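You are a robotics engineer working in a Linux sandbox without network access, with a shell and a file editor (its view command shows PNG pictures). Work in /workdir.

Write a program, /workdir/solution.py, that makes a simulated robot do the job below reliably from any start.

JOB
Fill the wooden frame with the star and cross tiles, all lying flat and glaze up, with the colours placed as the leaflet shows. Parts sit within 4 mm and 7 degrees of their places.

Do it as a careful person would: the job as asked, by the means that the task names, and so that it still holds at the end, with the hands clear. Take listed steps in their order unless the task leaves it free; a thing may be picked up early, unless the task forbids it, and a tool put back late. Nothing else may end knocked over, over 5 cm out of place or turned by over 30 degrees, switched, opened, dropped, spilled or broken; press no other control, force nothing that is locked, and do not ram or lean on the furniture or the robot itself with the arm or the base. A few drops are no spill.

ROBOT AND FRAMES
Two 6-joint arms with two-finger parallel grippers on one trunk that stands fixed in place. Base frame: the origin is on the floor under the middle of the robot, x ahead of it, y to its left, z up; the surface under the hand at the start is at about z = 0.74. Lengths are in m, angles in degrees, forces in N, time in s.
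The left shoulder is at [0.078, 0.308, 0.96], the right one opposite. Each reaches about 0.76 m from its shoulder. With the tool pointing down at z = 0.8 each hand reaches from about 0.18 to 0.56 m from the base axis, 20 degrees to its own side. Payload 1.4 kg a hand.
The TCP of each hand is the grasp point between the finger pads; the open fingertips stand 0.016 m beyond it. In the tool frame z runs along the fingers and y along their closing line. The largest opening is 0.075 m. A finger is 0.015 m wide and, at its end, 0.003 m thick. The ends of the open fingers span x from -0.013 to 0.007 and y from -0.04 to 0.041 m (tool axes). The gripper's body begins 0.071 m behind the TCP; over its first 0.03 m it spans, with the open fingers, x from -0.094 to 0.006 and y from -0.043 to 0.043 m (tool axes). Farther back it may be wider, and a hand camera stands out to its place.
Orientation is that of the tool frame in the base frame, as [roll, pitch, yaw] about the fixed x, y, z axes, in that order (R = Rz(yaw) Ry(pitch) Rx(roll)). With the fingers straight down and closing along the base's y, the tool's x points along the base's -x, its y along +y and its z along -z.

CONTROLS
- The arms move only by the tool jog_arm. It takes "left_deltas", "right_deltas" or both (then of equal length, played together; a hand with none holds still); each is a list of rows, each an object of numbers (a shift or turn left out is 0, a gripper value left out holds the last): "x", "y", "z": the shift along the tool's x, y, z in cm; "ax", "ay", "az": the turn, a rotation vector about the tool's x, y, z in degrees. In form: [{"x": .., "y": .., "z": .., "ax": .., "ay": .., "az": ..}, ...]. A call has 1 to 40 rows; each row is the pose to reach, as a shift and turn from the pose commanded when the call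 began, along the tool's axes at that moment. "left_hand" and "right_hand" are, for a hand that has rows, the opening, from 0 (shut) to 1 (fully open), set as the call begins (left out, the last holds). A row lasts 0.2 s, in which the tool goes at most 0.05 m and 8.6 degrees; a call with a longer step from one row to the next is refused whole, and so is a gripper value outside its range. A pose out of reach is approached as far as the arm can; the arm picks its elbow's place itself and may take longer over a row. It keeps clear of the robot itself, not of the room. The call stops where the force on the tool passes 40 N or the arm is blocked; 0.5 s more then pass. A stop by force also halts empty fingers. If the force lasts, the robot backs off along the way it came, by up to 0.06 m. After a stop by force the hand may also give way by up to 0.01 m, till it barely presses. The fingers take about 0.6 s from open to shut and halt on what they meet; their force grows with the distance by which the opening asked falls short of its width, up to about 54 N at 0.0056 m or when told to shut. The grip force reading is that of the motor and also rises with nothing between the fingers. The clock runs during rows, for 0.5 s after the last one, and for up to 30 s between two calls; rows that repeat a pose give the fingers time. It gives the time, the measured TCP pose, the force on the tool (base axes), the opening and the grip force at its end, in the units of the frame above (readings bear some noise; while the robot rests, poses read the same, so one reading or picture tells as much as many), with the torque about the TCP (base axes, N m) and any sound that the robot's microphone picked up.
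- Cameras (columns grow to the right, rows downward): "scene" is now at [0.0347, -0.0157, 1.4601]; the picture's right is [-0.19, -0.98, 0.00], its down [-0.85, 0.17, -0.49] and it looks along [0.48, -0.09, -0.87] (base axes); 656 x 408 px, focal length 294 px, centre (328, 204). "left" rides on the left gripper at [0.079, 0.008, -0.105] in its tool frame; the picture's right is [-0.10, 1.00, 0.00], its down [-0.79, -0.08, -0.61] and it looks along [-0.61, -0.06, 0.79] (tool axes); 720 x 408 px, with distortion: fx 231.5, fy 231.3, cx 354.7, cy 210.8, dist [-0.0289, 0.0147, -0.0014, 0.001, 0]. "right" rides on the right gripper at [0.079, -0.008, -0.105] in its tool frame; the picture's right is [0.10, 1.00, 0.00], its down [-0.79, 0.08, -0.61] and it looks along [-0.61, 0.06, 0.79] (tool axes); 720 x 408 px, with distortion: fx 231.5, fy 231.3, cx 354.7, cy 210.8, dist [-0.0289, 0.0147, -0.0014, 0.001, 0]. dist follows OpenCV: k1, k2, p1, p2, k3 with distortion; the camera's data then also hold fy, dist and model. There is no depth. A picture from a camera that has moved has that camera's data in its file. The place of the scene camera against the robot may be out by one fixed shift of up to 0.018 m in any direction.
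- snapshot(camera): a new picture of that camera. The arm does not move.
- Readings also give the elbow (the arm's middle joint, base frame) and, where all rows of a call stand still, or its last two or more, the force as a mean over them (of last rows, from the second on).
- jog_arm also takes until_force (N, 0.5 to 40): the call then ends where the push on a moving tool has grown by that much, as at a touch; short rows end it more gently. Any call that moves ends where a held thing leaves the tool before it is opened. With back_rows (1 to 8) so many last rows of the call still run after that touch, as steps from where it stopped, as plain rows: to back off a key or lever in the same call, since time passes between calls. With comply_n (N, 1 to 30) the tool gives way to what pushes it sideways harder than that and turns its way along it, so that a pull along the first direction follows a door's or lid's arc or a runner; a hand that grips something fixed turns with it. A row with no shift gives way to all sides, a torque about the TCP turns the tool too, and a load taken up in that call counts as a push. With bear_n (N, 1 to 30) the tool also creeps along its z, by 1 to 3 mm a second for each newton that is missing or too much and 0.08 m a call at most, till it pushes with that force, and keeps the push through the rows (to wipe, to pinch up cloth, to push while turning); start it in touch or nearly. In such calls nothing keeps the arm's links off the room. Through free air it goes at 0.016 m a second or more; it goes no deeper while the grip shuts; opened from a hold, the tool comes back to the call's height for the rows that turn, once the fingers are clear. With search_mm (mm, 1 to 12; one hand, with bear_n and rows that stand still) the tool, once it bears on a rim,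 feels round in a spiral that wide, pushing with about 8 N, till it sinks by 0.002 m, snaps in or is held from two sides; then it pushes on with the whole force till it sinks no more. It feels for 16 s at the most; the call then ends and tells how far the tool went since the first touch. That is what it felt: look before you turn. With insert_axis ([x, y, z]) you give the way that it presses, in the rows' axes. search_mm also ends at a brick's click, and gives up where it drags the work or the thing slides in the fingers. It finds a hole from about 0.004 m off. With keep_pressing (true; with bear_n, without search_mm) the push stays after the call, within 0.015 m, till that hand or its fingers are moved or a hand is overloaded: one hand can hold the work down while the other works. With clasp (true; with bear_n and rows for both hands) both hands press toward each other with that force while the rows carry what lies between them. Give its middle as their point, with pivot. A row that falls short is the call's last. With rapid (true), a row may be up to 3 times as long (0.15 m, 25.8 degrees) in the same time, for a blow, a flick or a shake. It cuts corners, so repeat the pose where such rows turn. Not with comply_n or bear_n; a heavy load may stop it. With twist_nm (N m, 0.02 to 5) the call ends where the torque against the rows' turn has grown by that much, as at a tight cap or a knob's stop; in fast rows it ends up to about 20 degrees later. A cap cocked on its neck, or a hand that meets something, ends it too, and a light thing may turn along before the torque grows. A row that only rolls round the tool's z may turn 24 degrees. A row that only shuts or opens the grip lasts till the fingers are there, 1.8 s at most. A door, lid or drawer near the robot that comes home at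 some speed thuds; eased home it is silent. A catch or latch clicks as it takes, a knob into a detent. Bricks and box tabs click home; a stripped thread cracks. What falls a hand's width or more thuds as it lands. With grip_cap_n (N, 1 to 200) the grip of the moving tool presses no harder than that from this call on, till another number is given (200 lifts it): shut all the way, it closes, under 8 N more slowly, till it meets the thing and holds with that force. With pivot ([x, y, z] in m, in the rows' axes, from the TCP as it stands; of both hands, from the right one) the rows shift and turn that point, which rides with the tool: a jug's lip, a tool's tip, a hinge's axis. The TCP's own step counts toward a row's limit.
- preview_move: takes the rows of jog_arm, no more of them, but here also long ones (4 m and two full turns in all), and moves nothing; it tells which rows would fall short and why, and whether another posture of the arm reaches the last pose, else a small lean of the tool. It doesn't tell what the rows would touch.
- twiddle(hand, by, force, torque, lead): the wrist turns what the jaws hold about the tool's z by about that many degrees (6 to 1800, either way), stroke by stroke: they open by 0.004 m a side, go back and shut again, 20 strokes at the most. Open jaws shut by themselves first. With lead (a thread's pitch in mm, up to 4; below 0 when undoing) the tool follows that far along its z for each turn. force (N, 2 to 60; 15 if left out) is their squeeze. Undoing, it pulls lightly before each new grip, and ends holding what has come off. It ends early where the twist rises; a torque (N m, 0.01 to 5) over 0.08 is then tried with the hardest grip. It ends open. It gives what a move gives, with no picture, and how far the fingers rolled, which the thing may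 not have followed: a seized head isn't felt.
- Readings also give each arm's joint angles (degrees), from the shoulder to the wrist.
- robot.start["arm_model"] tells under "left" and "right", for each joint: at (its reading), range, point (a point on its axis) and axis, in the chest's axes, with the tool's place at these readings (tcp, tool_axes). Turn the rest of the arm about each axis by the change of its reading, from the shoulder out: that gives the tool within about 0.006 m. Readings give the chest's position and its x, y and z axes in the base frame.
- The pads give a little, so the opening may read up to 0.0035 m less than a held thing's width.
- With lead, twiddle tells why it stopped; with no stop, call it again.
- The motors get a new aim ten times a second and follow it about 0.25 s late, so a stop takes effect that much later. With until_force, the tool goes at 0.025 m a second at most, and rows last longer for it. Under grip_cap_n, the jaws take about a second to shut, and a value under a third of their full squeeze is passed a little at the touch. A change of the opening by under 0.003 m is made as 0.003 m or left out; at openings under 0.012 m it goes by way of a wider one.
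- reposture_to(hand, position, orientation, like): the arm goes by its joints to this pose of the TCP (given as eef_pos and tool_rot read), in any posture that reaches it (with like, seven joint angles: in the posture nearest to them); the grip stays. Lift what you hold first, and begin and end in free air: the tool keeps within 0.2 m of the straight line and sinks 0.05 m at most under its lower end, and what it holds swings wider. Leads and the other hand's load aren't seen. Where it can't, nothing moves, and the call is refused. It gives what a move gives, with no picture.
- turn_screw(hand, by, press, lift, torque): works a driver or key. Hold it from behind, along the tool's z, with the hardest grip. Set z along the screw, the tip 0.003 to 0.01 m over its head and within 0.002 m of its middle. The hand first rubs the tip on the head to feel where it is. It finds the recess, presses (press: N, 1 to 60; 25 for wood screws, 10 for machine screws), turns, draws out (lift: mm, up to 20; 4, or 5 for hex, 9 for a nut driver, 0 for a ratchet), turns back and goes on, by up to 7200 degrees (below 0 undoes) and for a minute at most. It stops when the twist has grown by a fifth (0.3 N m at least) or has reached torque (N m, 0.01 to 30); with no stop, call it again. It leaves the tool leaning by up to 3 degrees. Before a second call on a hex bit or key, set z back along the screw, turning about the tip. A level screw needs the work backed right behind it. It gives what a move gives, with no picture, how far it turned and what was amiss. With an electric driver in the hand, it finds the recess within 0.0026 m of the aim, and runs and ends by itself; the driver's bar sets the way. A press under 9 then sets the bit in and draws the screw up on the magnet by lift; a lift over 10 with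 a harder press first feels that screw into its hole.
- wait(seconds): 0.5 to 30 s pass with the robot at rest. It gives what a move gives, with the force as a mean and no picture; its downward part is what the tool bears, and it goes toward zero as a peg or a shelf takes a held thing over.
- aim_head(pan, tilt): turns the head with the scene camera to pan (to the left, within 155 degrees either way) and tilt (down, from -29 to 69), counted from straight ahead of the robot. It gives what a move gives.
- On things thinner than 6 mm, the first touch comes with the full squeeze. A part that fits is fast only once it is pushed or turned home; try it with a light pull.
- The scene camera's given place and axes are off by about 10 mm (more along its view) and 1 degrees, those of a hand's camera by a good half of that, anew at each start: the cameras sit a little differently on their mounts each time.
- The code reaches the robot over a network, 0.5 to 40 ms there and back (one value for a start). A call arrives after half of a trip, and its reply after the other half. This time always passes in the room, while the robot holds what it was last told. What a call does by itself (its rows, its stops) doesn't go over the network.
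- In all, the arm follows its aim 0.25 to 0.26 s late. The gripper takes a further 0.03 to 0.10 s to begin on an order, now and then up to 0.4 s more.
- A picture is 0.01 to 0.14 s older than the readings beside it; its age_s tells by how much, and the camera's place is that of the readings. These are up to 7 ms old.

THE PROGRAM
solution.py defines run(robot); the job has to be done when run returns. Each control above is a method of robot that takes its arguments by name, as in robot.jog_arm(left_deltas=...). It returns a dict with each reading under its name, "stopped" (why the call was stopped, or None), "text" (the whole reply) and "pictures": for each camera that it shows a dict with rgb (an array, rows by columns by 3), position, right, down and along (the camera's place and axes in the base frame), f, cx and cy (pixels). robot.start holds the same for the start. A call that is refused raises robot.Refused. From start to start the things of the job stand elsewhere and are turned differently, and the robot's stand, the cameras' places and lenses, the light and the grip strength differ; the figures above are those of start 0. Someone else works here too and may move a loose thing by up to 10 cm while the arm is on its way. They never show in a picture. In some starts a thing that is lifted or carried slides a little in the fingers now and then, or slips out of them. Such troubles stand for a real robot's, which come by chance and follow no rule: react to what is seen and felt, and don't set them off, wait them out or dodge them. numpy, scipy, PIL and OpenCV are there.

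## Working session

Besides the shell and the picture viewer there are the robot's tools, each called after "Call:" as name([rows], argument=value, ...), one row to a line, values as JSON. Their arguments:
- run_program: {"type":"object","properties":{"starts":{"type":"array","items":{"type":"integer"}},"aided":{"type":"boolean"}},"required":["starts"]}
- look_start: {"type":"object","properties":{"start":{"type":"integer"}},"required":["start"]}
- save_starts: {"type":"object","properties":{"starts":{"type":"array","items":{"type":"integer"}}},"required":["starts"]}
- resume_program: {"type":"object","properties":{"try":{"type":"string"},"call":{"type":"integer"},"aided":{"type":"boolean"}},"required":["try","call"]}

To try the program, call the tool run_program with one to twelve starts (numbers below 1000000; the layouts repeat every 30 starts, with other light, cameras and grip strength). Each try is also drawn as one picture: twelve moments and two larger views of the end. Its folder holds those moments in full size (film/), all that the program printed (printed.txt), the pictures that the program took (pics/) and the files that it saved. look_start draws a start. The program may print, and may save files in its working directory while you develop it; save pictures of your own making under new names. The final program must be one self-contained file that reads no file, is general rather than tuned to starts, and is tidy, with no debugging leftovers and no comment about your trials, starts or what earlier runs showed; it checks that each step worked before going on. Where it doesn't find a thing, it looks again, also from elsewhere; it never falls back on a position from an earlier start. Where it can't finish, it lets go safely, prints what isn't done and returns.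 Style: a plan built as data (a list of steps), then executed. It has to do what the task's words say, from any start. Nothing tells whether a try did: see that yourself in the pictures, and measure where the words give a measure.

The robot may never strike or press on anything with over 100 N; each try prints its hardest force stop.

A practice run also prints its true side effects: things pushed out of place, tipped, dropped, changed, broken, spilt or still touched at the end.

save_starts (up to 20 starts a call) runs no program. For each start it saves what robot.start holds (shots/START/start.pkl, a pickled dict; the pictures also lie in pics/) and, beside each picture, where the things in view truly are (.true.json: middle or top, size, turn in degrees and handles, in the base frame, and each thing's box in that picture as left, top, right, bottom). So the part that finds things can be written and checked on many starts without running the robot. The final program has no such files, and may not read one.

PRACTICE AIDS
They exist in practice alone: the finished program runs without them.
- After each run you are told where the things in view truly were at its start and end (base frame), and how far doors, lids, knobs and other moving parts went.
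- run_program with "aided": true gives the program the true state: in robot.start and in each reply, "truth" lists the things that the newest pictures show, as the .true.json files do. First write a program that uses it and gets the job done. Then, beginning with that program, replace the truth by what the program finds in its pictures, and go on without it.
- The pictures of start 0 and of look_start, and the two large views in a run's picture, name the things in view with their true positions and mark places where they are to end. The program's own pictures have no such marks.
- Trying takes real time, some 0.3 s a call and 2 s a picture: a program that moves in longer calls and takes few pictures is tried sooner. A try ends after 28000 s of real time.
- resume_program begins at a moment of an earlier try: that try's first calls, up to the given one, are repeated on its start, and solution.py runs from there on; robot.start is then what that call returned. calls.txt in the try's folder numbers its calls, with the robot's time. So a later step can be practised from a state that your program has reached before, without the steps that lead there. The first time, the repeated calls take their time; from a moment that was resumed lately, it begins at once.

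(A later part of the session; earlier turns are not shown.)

```bash
cd /workdir; cat src/a_geometry.py src/b_vision.py
```

```text
"""Lays the star and cross tiles into the wooden frame, in the order and colours of the leaflet.

The arms are soft and their readings are some millimetres off, so every grip and every insertion is steered by
the hand's own camera: edge models of the frame, the tiles and the fingers are fitted to its pictures.
Lengths are in metres and angles in radians; poses are 4 x 4 matrices.
"""
from collections import Counter
from contextlib import suppress
from dataclasses import dataclass, replace
from functools import cache
from itertools import chain, islice, product
from operator import itemgetter

import cv2
import numpy as np
from numpy.linalg import inv, norm
from scipy.spatial.transform import Rotation

MM = 0.001
DEG = np.pi / 180
first = itemgetter(0)


# ---------------------------------------------------------------- poses

def rigid(rotation=np.eye(3), shift=(0, 0, 0)):
    pose = np.eye(4)
    pose[:3, :3], pose[:3, 3] = rotation, shift
    return pose


def twist(motion):
    """The pose given by a shift and a rotation vector."""
    motion = np.array(motion, float)
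    return rigid(cv2.Rodrigues(motion[3:])[0], motion[:3])


def untwist(pose):
    return np.r_[pose[:3, 3], Rotation.from_matrix(pose[:3, :3]).as_rotvec()]


def shift(x=0.0, y=0.0, z=0.0):
    return rigid(shift=(x, y, z))


def turn(axis, angle):
    return twist(np.eye(6)[3 + "xyz".index(axis)] * angle)


def planar(x, y, yaw, z=0.0):
    return twist([x, y, z, 0, 0, yaw])


def lifted(pose, by):
    return shift(z=by) @ pose


def heading(pose):
    return np.arctan2(pose[1, 0], pose[0, 0])


def lean(pose):
    return np.arccos(np.clip(pose[2, 2], -1, 1))


def level(pose, z):
    """The same place and heading, but flat and at height z."""
    return planar(pose[0, 3], pose[1, 3], heading(pose), z)


def apply(pose, points):
    return points @ pose[:3, :3].T + pose[:3, 3]


def apart(a, b):
    return norm(a[:2, 3] - b[:2, 3])


def wrap(angle, period=2 * np.pi):
    return (angle + period / 2) % period - period / 2


# ---------------------------------------------------------------- the parts
# Each part has its origin on its lattice point, at the height of the glaze.

TABLE = 0.74
TRAY = TABLE + 6 * MM
FRAME_TOP = TABLE + 35 * MM
THICK, GLAZED = 17 * MM, 11.3 * MM      # a tile's height, and that of its sides above the bevelled foot
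RIM = -8 * MM
OUTER, INNER = (82.4 * MM, 114.4 * MM), (64.4 * MM, 96.6 * MM)
S = 32.1 * MM                           # half the pitch of the pattern
A = S / np.sqrt(2)
B = S - A

# How each material's colour differs from that of what lies about it.
TINT = {"wood": (0.8, -0.55, -0.25), "teal": (-0.82, 0.41, 0.41), "yellow": (0.45, 0.35, -0.8),
        "blue": (-0.55, -0.25, 0.8), "white": (0, 0, 0), "unclear": (0, 0, 0),
        "light": (0.58, 0.58, 0.58), "dark": (-0.58, -0.58, -0.58)}
INK = {"yellow": "dark", "white": "dark", "blue": "light", "unclear": "unclear"}


def raised(polygon, z=0.0):
    return np.c_[polygon, np.full(len(polygon), z)]


def repeated(points, times):
    return np.array([apply(turn("z", 2 * np.pi * k / times), raised(points)) for k in range(times)])


def fourfold(quarter):
    return np.vstack(repeated(quarter, 4))[:, :2]


def rectangle(x, y):
    return np.array([(-x, -y), (x, -y), (x, y), (-x, y)])


def inset(polygon, by):
    along = np.roll(polygon, -1, 0) - polygon
    after = along[:, ::-1] * [-1, 1] / norm(along, axis=1)[:, None]
    before = np.roll(after, 1, 0)
    return polygon + by * (after + before) / (1 + (after * before).sum(1))[:, None]


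def along_lines(starts, ends, spacing, marks=(0, 0, 0, 0)):
    """Edge samples: rows of a point, the edge's direction, the tint on its left, and whether it is a mere crease."""
    rows = []
    for a, b in zip(np.array(starts, float), np.array(ends, float)):
        count = max(1, round(norm(b - a) / spacing) - 1)
        rows += [np.r_[a + (b - a) * k / (count + 1), (b - a) / norm(b - a), marks] for k in range(1, count + 1)]
    return np.array(rows)


def around(corners, spacing, marks=(0, 0, 0, 0)):
    return along_lines(corners, np.roll(corners, -1, 0), spacing, marks)


OUTLINE = {kind: raised(inset(np.array(polygon), 0.5 * MM)) for kind, polygon in {
    "star": fourfold([(S, 0), (A, B), (A, A), (B, A)]),
    "cross": fourfold([(S, 0), (A, B), (B, B), (B, A)]),
    "half": [(0, S), (0, -S), (B, -A), (B, -B), (A, -B), (S, 0), (A, B), (B, B), (B, A)],
    "corner": [(0, 0), (S, 0), (A, B), (B, B), (B, A), (0, S)],
}.items()}
DIAMONDS = repeated(np.array([(4.6, 0), (11, -2.7), (17, 0), (11, 2.7)]) * MM, 8)     # printed on each star
MIDDLE = {"star": np.zeros(3), "cross": np.zeros(3), "half": np.array([12 * MM, 0, 0])}
SYMMETRY = {"star": np.pi / 4, "cross": np.pi / 2, "half": 2 * np.pi, "frame": np.pi}


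def sideways(off, kind):
    """The farthest that a corner of a tile's foot is from where it belongs, seen from above."""
    foot = OUTLINE[kind] - [0, 0, THICK - 3 * MM]
    return norm((apply(off, foot) - foot)[:, :2], axis=1).max()


@dataclass
class Prism:
    outline: np.ndarray     # of its top: anticlockwise, or clockwise for a hollow
    depth: float
    colour: str
    spacing: float          # of its edge samples
    prints: tuple = ()


class Shape:
    """Upright prisms, as edge samples (each row ends with the number of its prism) and as a map of heights."""
    CELL = 0.5 * MM

    def __init__(self, prisms):
        corners = np.vstack([prism.outline[:, :2] for prism in prisms])
        self.origin = corners.min(0) - 2 * MM
        self.map = np.full(((corners.max(0) - self.origin) / self.CELL + 4).astype(int)[::-1], -1, np.float32)
        parts = []
        for owner, prism in enumerate(prisms):
            cells = ((prism.outline[:, :2] - self.origin) / self.CELL * 16).round().astype(np.int32)
            hollow = cv2.contourArea(cells, oriented=True) < 0
            cv2.fillPoly(self.map, [cells], prism.outline[:, 2].max() - hollow * prism.depth, shift=4)
            tint = TINT[prism.colour]
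            parts += [(around(prism.outline, prism.spacing, (*tint, 1)), owner, True),
                      (around(prism.outline - [0, 0, prism.depth], 1.3 * prism.spacing, (*tint, 0)), owner, False),
                      *((around(mark, 1.2 * prism.spacing, (*TINT[INK[prism.colour]], 0)), owner, True) for mark in prism.prints)]
        self.map = cv2.erode(self.map, np.ones((3, 3)))
        self.samples = np.vstack([np.c_[rows, np.full(len(rows), owner)] for rows, owner, _ in parts])
        self.upper = np.concatenate([[upper] * len(rows) for rows, _, upper in parts])
        beyond = self.samples[:, :3] + 3 * MM * np.cross(self.samples[:, 3:6], (0, 0, 1))
        self.samples[:, 9] *= self.heights(beyond)[:, 0] < beyond[:, 2] - 3 * MM
        self.top = self.samples[self.upper]

    def sample(self, layer, points, outside):
        cells = ((points[..., :2] - self.origin) / self.CELL).astype(np.float32)
        return cv2.remap(layer, cells.reshape(len(cells), -1, 2), None, cv2.INTER_NEAREST, borderValue=outside)

    def heights(self, points):
        return self.sample(self.map, points, -1)

    def hides(self, points, eye):
        sight = eye - points
        rays = points[:, None] + (sight / np.maximum(sight[:, 2:], MM))[:, None] * np.arange(1, 36)[:, None] * MM
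        return (self.heights(rays) >= rays[..., 2]).any(1)

    def edges(self, pose, hidden=False):
        """The samples that a camera sees, given the shape's pose in the camera's axes."""
        eye, rows = inv(pose)[:3, 3], self.samples.copy()
        facing = np.cross(rows[:, 3:6], eye - rows[:, :3])[:, 2] < 0
        rows[:, 9] *= facing
        return rows[~(self.hides(rows[:, :3], eye) | hidden) & (facing | self.upper)]


@dataclass(eq=False)
class Tile:
    kind: str
    colour: str
    pose: np.ndarray
    slot: np.ndarray = None     # where it belongs, once it lies in the frame

    def slide(self, dx=0.0, dy=0.0, arc=0.0):
        """Moves a laid tile within the play that its slot leaves."""
        off = inv(self.slot) @ shift(dx, dy) @ self.pose @ turn("z", arc / S)
        dx, dy, arc = np.clip([*off[:2, 3], S * heading(off)], -4 * MM, 4 * MM)
        self.pose = self.slot @ planar(dx, dy, arc / S)

    @property
    def middle(self):
        return apply(self.pose, MIDDLE[self.kind])

    @property
    def tipped(self):
        return lean(self.pose) > DEG

    def prism(self, spacing, base=np.eye(4)):
        prints = tuple(apply(base @ self.pose, DIAMONDS)) if self.kind == "star" else ()
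        return Prism(apply(base @ self.pose, OUTLINE[self.kind]), GLAZED, self.colour, spacing, prints)


@cache
def tile_shape(kind, colour):
    return Shape([Tile(kind, colour, np.eye(4)).prism(2 * MM)])


def frame_prisms(laid, base=np.eye(4)):
    """The frame with its fixed corner pieces and the tiles that lie in it."""
    corners = [Tile("corner", "teal", planar(x, y, k * np.pi / 2)) for k, (x, y) in enumerate(rectangle(2 * S, 3 * S))]
    return [Prism(apply(base, raised(rectangle(*OUTER), RIM)), FRAME_TOP + RIM - TABLE, "wood", 3 * MM),
            Prism(apply(base, raised(rectangle(*INNER), RIM)[::-1]), THICK + RIM - 0.4 * MM, "wood", 3.5 * MM),
            *(corner.prism(2.5 * MM, base) for corner in corners), *(tile.prism(4 * MM, base) for tile in laid)]


EMPTY_FRAME, FIXED_PARTS = Shape(frame_prisms([])), len(frame_prisms([]))


# ---------------------------------------------------------------- pictures

class View:
    """A picture, its camera, and a mask of the pixels that the hand covers."""

    def __init__(self, picture):
        self.image = np.asarray(picture["rgb"], np.float32)
        self.focus = np.array([picture["f"], picture.get("fy", picture["f"])])
        self.centre = np.array([picture["cx"], picture["cy"]])
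        self.distortion = picture.get("dist", np.zeros(5))
        axes = np.transpose([picture["right"], picture["down"], picture["along"]])
        self.pose = rigid(Rotation.from_matrix(axes).as_matrix(), picture["position"])
        self.free = np.ones(self.image.shape[:2], np.float32)

    def project(self, points):
        """Pixels of points that are given in the camera's axes."""
        depth = np.maximum(points[..., 2], 0.01)
        x, y = np.clip(points[..., 0] / depth, -3, 3), np.clip(points[..., 1] / depth, -3, 3)
        k1, k2, p1, p2, k3 = self.distortion
        r2 = x * x + y * y
        k = 1 + r2 * (k1 + r2 * (k2 + r2 * k3))
        bent = [x * k + 2 * p1 * x * y + p2 * (r2 + 2 * x * x), y * k + p1 * (r2 + 2 * y * y) + 2 * p2 * x * y]
        return np.stack(bent, -1) * self.focus + self.centre

    def pixels(self, points):
        return self.project(apply(inv(self.pose), points))

    def colours(self, pixels):
        return cv2.remap(self.image, pixels.astype(np.float32), None, cv2.INTER_CUBIC, borderMode=cv2.BORDER_REPLICATE)

    def shows(self, pixels):
        return cv2.remap(self.free, pixels.astype(np.float32), None, cv2.INTER_LINEAR) > 0.99

    def cover(self, points, margin):
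        """Masks the convex hull of points that are given in the camera's axes."""
        hull = cv2.convexHull(self.project(points).round().astype(np.int32))
        cv2.fillConvexPoly(self.free, hull, 0)
        cv2.polylines(self.free, [hull], True, 0, 2 * margin)


def ground_grid(middle, reach, cell, z):
    """Points of a level plane, indexed by x and y."""
    steps = [np.arange(-r, r + cell / 2, cell) for r in np.broadcast_to(reach, 2)]
    x, y = np.meshgrid(middle[0] + steps[0], middle[1] + steps[1], indexing="ij")
    return np.stack([x, y, np.full_like(x, z)], -1)


def search(view, edges, grid, yaws, count):
    """The best poses of a part lying flat in the grid's plane, by the directions of the edges seen there."""
    cell = grid[1, 0, 0] - grid[0, 0, 0]
    pixels = view.pixels(grid)
    top = cv2.GaussianBlur(view.colours(pixels), (0, 0), 0.8)
    dx, dy = np.gradient(top, axis=(0, 1)) / (cv2.blur(top.mean(2), (9, 9))[..., None] + 25)
    field = ((dx + 1j * dy) ** 2).sum(2) / ((dx * dx + dy * dy).sum(2) + 0.04 ** 2) * view.shows(pixels)
    field = np.dstack([field.real, field.imag]).astype(np.float32)
    half = int(norm(edges[:, :2], axis=1).max() / cell) + 2
    field = np.pad(field, ((half, half), (half, half), (0, 0)))
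    best, best_yaw = np.zeros(grid.shape[:2]), np.zeros(grid.shape[:2])
    for yaw in yaws:
        cells = (apply(turn("z", yaw), edges[:, :3])[:, :2] / cell).round().astype(int) + half
        doubled = 2 * (np.arctan2(edges[:, 4], edges[:, 3]) + yaw + np.pi / 2)
        template = np.zeros((2 * half + 1, 2 * half + 1, 2), np.float32)
        np.add.at(template, tuple(cells.T), np.c_[np.cos(doubled), np.sin(doubled)] / len(edges))
        score = cv2.matchTemplate(field, template, cv2.TM_CCORR)
        best_yaw[score > best], best = yaw, np.maximum(score, best)
    peaks = np.argwhere((best >= cv2.dilate(best, np.ones((7, 7)))) & (best > 0.2))
    peaks = sorted(map(tuple, peaks), key=lambda at: -best[at])[:count]
    return [planar(*grid[at][:2], best_yaw[at], grid[at][2]) for at in peaks]


def all_yaws(kind, step=5 * DEG):
    return np.arange(0, SYMMETRY[kind], step)


def saturate(value, half):
    return value ** 2 / (value ** 2 + half ** 2)


def edge_offsets(view, edges, pixels, along, width):
    """The three likeliest edges across each sample within width pixels: their offsets and their qualities."""
    steps = np.arange(-width - 1.5, width + 1.6, 0.5)
    line = pixels[:, None] + steps[None, :, None] * (along[:, None, ::-1] * [-1, 1])
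    profile = np.maximum(sum(view.colours(line + k * along[:, None]) for k in (-1, 0, 1)) / 3, 0) + 10
    slope = norm(profile[:, 4:] - profile[:, :-4] + profile[:, 3:-1] - profile[:, 1:-3], axis=2)
    before, at, after = slope[:, :-2], slope[:, 1:-1], slope[:, 2:]
    offsets = steps[3:-3] + 0.25 * (before - after) / np.minimum(before - 2 * at + after, -1e-9)
    change = np.log(profile[:, :-6] / profile[:, 6:])
    hue, tint, crease = change - change.mean(2, keepdims=True), edges[:, None, 6:9], edges[:, 9:10]
    glare = np.clip((profile[:, :-6].min(2) - 170) / 40, 0, 1) * (tint.sum(2) > -1)
    contrast = np.maximum((change * tint).sum(2), np.maximum(glare * change.mean(2), 0))
    fitting = np.where(crease, 1 - 0.7 * saturate(norm(hue, axis=2), 0.1), saturate(contrast, 0.04))
    quality = saturate(norm(change, axis=2), 0.12) * np.where(tint.any(2), fitting, 1) * ((at > before) & (at >= after))
    best = np.argsort(-quality, 1)[:, :3]
    quality, offsets = np.take_along_axis(quality, best, 1), np.take_along_axis(offsets, best, 1)
    return np.where(quality > 0, offsets, 0), quality


@dataclass
class Fit:
    pose: np.ndarray        # of the part, in the camera's axes
    amounts: np.ndarray     # of the free motions
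    spread: np.ndarray      # their covariance
    score: float            # mean quality of the edges found, 0 to 1
    seen: float             # share of the samples that is in sight


FINE, WIDE = (4, 2.5, 2), (12, 8, 5, 3, 2, 2)


def fit(view, edges, pose, freedom, widths, start=None, play=None):
    """Fits edge samples to the picture, from the part's pose in the camera's axes.

    The columns of freedom are the motions (in the part's axes) that are expected as one standard deviation.
    Play gives further such motions, of single samples; their amounts come first.
    """
    play = np.zeros((len(edges), 3, 0)) if play is None else play
    inner = play.shape[2]
    amounts = np.r_[np.zeros(inner), np.zeros(freedom.shape[1]) if start is None else start]
    for width in widths:
        now = pose @ twist(freedom @ amounts[inner:])
        points = apply(now, edges[:, :3] + play @ amounts[:inner])
        pixels = view.project(points)
        shown = view.shows(pixels[None])[0] if len(edges) else np.zeros(0, bool)
        used = shown & ((edges[:, 9] == 0) | (width < 5))
        if (shown & (edges[:, 9] == 0)).sum() < 12:
            return Fit(now, amounts, np.eye(len(amounts)), 0.0, 0.0)
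        rows, points, pixels = edges[used], points[used], pixels[used]
        along = view.project(points + 0.1 * MM * rows[:, 3:6] @ now[:3, :3].T) - pixels
        along /= norm(along, axis=1)[:, None] + 1e-12
        across = along[:, ::-1] * [-1, 1] * view.focus / points[:, 2:]
        pull = np.c_[across, -(across * points[:, :2]).sum(1) / points[:, 2]] @ now[:3, :3]
        jacobian = np.c_[np.einsum("ni,nik->nk", pull, play[used]), np.c_[pull, np.cross(rows[:, :3], pull)] @ freedom]
        offsets, quality = edge_offsets(view, rows, pixels, along, width)
        step = np.zeros(len(amounts))
        for blur in np.geomspace(width / 2, max(width / 5, 0.7), 5):
            match = quality * np.exp(-0.5 * ((offsets - (jacobian @ step)[:, None]) / blur) ** 2)
            weights = match / (match.sum(1, keepdims=True) + 0.15) / max(blur, 0.8) ** 2
            information = jacobian.T @ (jacobian * weights.sum(1)[:, None]) + np.eye(len(amounts))
            step = np.linalg.solve(information, jacobian.T @ (weights * offsets).sum(1) - amounts)
        amounts = amounts + step
    score = np.average(match.max(1), weights=1 - 0.7 * rows[:, 9])
    return Fit(pose @ twist(freedom @ amounts[inner:]), amounts, inv(information), score, shown.mean())


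def merit(found):
    return found.score * min(1.0, found.seen + 0.4) - 0.002 * found.amounts[-12:] @ found.amounts[-12:]


def best_fit(view, edges, pose, freedom, tries, enough=0.75, play=None):
    """The best of several fits that begin at scattered poses."""
    scatter = np.random.default_rng(0).normal(size=(tries, freedom.shape[1]))
    best = fit(view, edges, pose, freedom, FINE, None, play)
    for start in [None, *scatter]:
        best = max(best, fit(view, edges, pose, freedom, WIDE, start, play), key=merit)
        if merit(best) > enough:
            break
    return best


def glaze(view, kind, pose):
    """The colour of a tile at a pose in the camera's axes: "unclear" under glare, None if no such glaze is there."""
    def logs(points):
        pixels = view.project(apply(pose, points))[None]
        return np.log(np.maximum(view.colours(pixels)[0], 0) + 5), view.shows(pixels)[0]

    if kind != "star":
        edges = tile_shape(kind, "teal").samples
        colours, shown = logs(edges[:, :3] - 2 * MM * np.cross(edges[:, 3:6], (0, 0, 1)))
        return "teal" if shown.any() and np.percentile(colours[shown] @ [-1, 0.5, 0.5], 70) > 0.33 else None
    spots = DIAMONDS.mean(1)
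    (ink, shown), (ground, also) = logs(spots), logs(1.4 * apply(turn("z", np.pi / 8), spots))
    ink, ground = ink[shown & also], ground[shown & also]
    if len(ink) < 3 or abs(contrast := np.median((ink - ground).mean(1))) < 0.05:
        return None
    warmth = np.mean((ink + ground) @ [0.5, 0.5, -1])
    if contrast > 0.2 and warmth < 0.1:
        return "blue"
    if contrast < -0.3 and not -0.25 < warmth < 0.55:
        return "yellow" if warmth > 0 else "white"
    return "unclear"


def loose(x=0.0, y=0.0, z=0.0, tilt=0.0, yaw=0.0):
    """Freedom of a part, in millimetres and degrees."""
    return np.diag([x * MM, y * MM, z * MM, tilt * DEG, tilt * DEG, yaw * DEG])


def play_of(edges, tiles, spread):
    """How the samples of a frame move when each of the tiles in it shifts along x or y, or turns."""
    play = np.zeros((len(edges), 3, len(tiles), 3))
    for k, tile in enumerate(tiles):
        own = edges[:, 10] == FIXED_PARTS + k
        play[own, :, k, :2] = spread * np.eye(3, 2)
        play[own, :, k, 2] = np.cross((0, 0, spread / S), edges[own, :3] - tile.pose[:3, 3])
    return play.reshape(len(edges), 3, -1)


# Ways in which a fallen tile may lean.
TIPS = [turn("z", way) @ turn("y", tilt * DEG) @ turn("z", -way)
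        for tilt, count in ((0, 1), (22, 6), (42, 8)) for way in np.arange(count) * 2 * np.pi / count]


def fit_among(view, obstacles, tile, pose, freedom, widths):
    """Fits a tile that obstacles may hide in part; its pose and the camera's are given in their axes."""
    shape, there = tile_shape(tile.kind, tile.colour), inv(view.pose) @ pose
    hidden = obstacles.hides(apply(pose, shape.samples[:, :3]) + [0, 0, MM], view.pose[:3, 3])
    return fit(view, shape.edges(there, hidden), there, freedom, widths)


def seated(view, obstacles, tile):
    """The best fit of a tile lying flat within the play of its slot."""
    shifts = [shift(x * MM, y * MM) for x in ((-1, 1, 2.5) if tile.kind == "half" else (-2, 0, 2)) for y in (-2, 0, 2)]
    return max((fit_among(view, obstacles, tile, tile.slot @ off, loose(0.3, 0.3, 0.2, 0.2, 0.8), FINE[1:]) for off in shifts), key=merit)


def resting(obstacles, kind, pose):
    """Whether a tile at a pose lies on the obstacles or the table, neither sunk into them nor above them."""
    foot = apply(pose, around(raised(inset(OUTLINE[kind][:, :2], 3 * MM), -THICK), 3 * MM)[:, :3])
    gaps = foot[:, 2] - np.maximum(obstacles.heights(foot)[:, 0], TABLE - FRAME_TOP)
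    return np.mean(gaps < -5 * MM) < 0.15 and gaps.min() < 7 * MM


def triangulate(views, obstacles, tile):
    """Finds a tile about the place of the given one, however it leans, from several sides; gives scores and poses."""
    for lead, view in enumerate(views):
        grids = [ground_grid(tile.pose[:2, 3], 0.06, 1.5 * MM, z) for z in (-12 * MM, 8 * MM)]
        seeds = [pose @ tip for grid in grids for pose in search(view, tile_shape(tile.kind, tile.colour).top, grid, all_yaws(tile.kind), 5)
                 for tip in TIPS]
        guesses = []
        for found in sorted((fit_among(view, obstacles, tile, seed, loose(4, 4, 4, 8, 8), WIDE) for seed in seeds), key=merit, reverse=True):
            pose = view.pose @ found.pose
            if len(guesses) < 8 and all(sideways(inv(guess) @ pose, tile.kind) > 3 * MM for guess in guesses):
                guesses.append(pose)
        for pose in guesses:
            freedom = loose(5, 5, 8, 8, 5)
            for turn_number, other in enumerate((views * 3)[lead:lead + 2 * len(views)]):
                found = fit_among(other, obstacles, tile, pose, freedom, WIDE[2:] if 0 < turn_number < len(views) else FINE)
                pose = other.pose @ found.pose
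                freedom = np.linalg.cholesky(freedom @ found.spread @ freedom.T + loose(0.7, 0.7, 0.7, 0.5, 0.5) ** 2)
            if resting(obstacles, tile.kind, pose) and any(glaze(other, tile.kind, inv(other.pose) @ pose) for other in views):
                fits = [fit_among(other, obstacles, tile, pose, loose(0.6, 0.6, 0.6, 0.5, 0.5), FINE[1:]) for other in views]
                yield np.mean([merit(found) for found in fits]), pose
```

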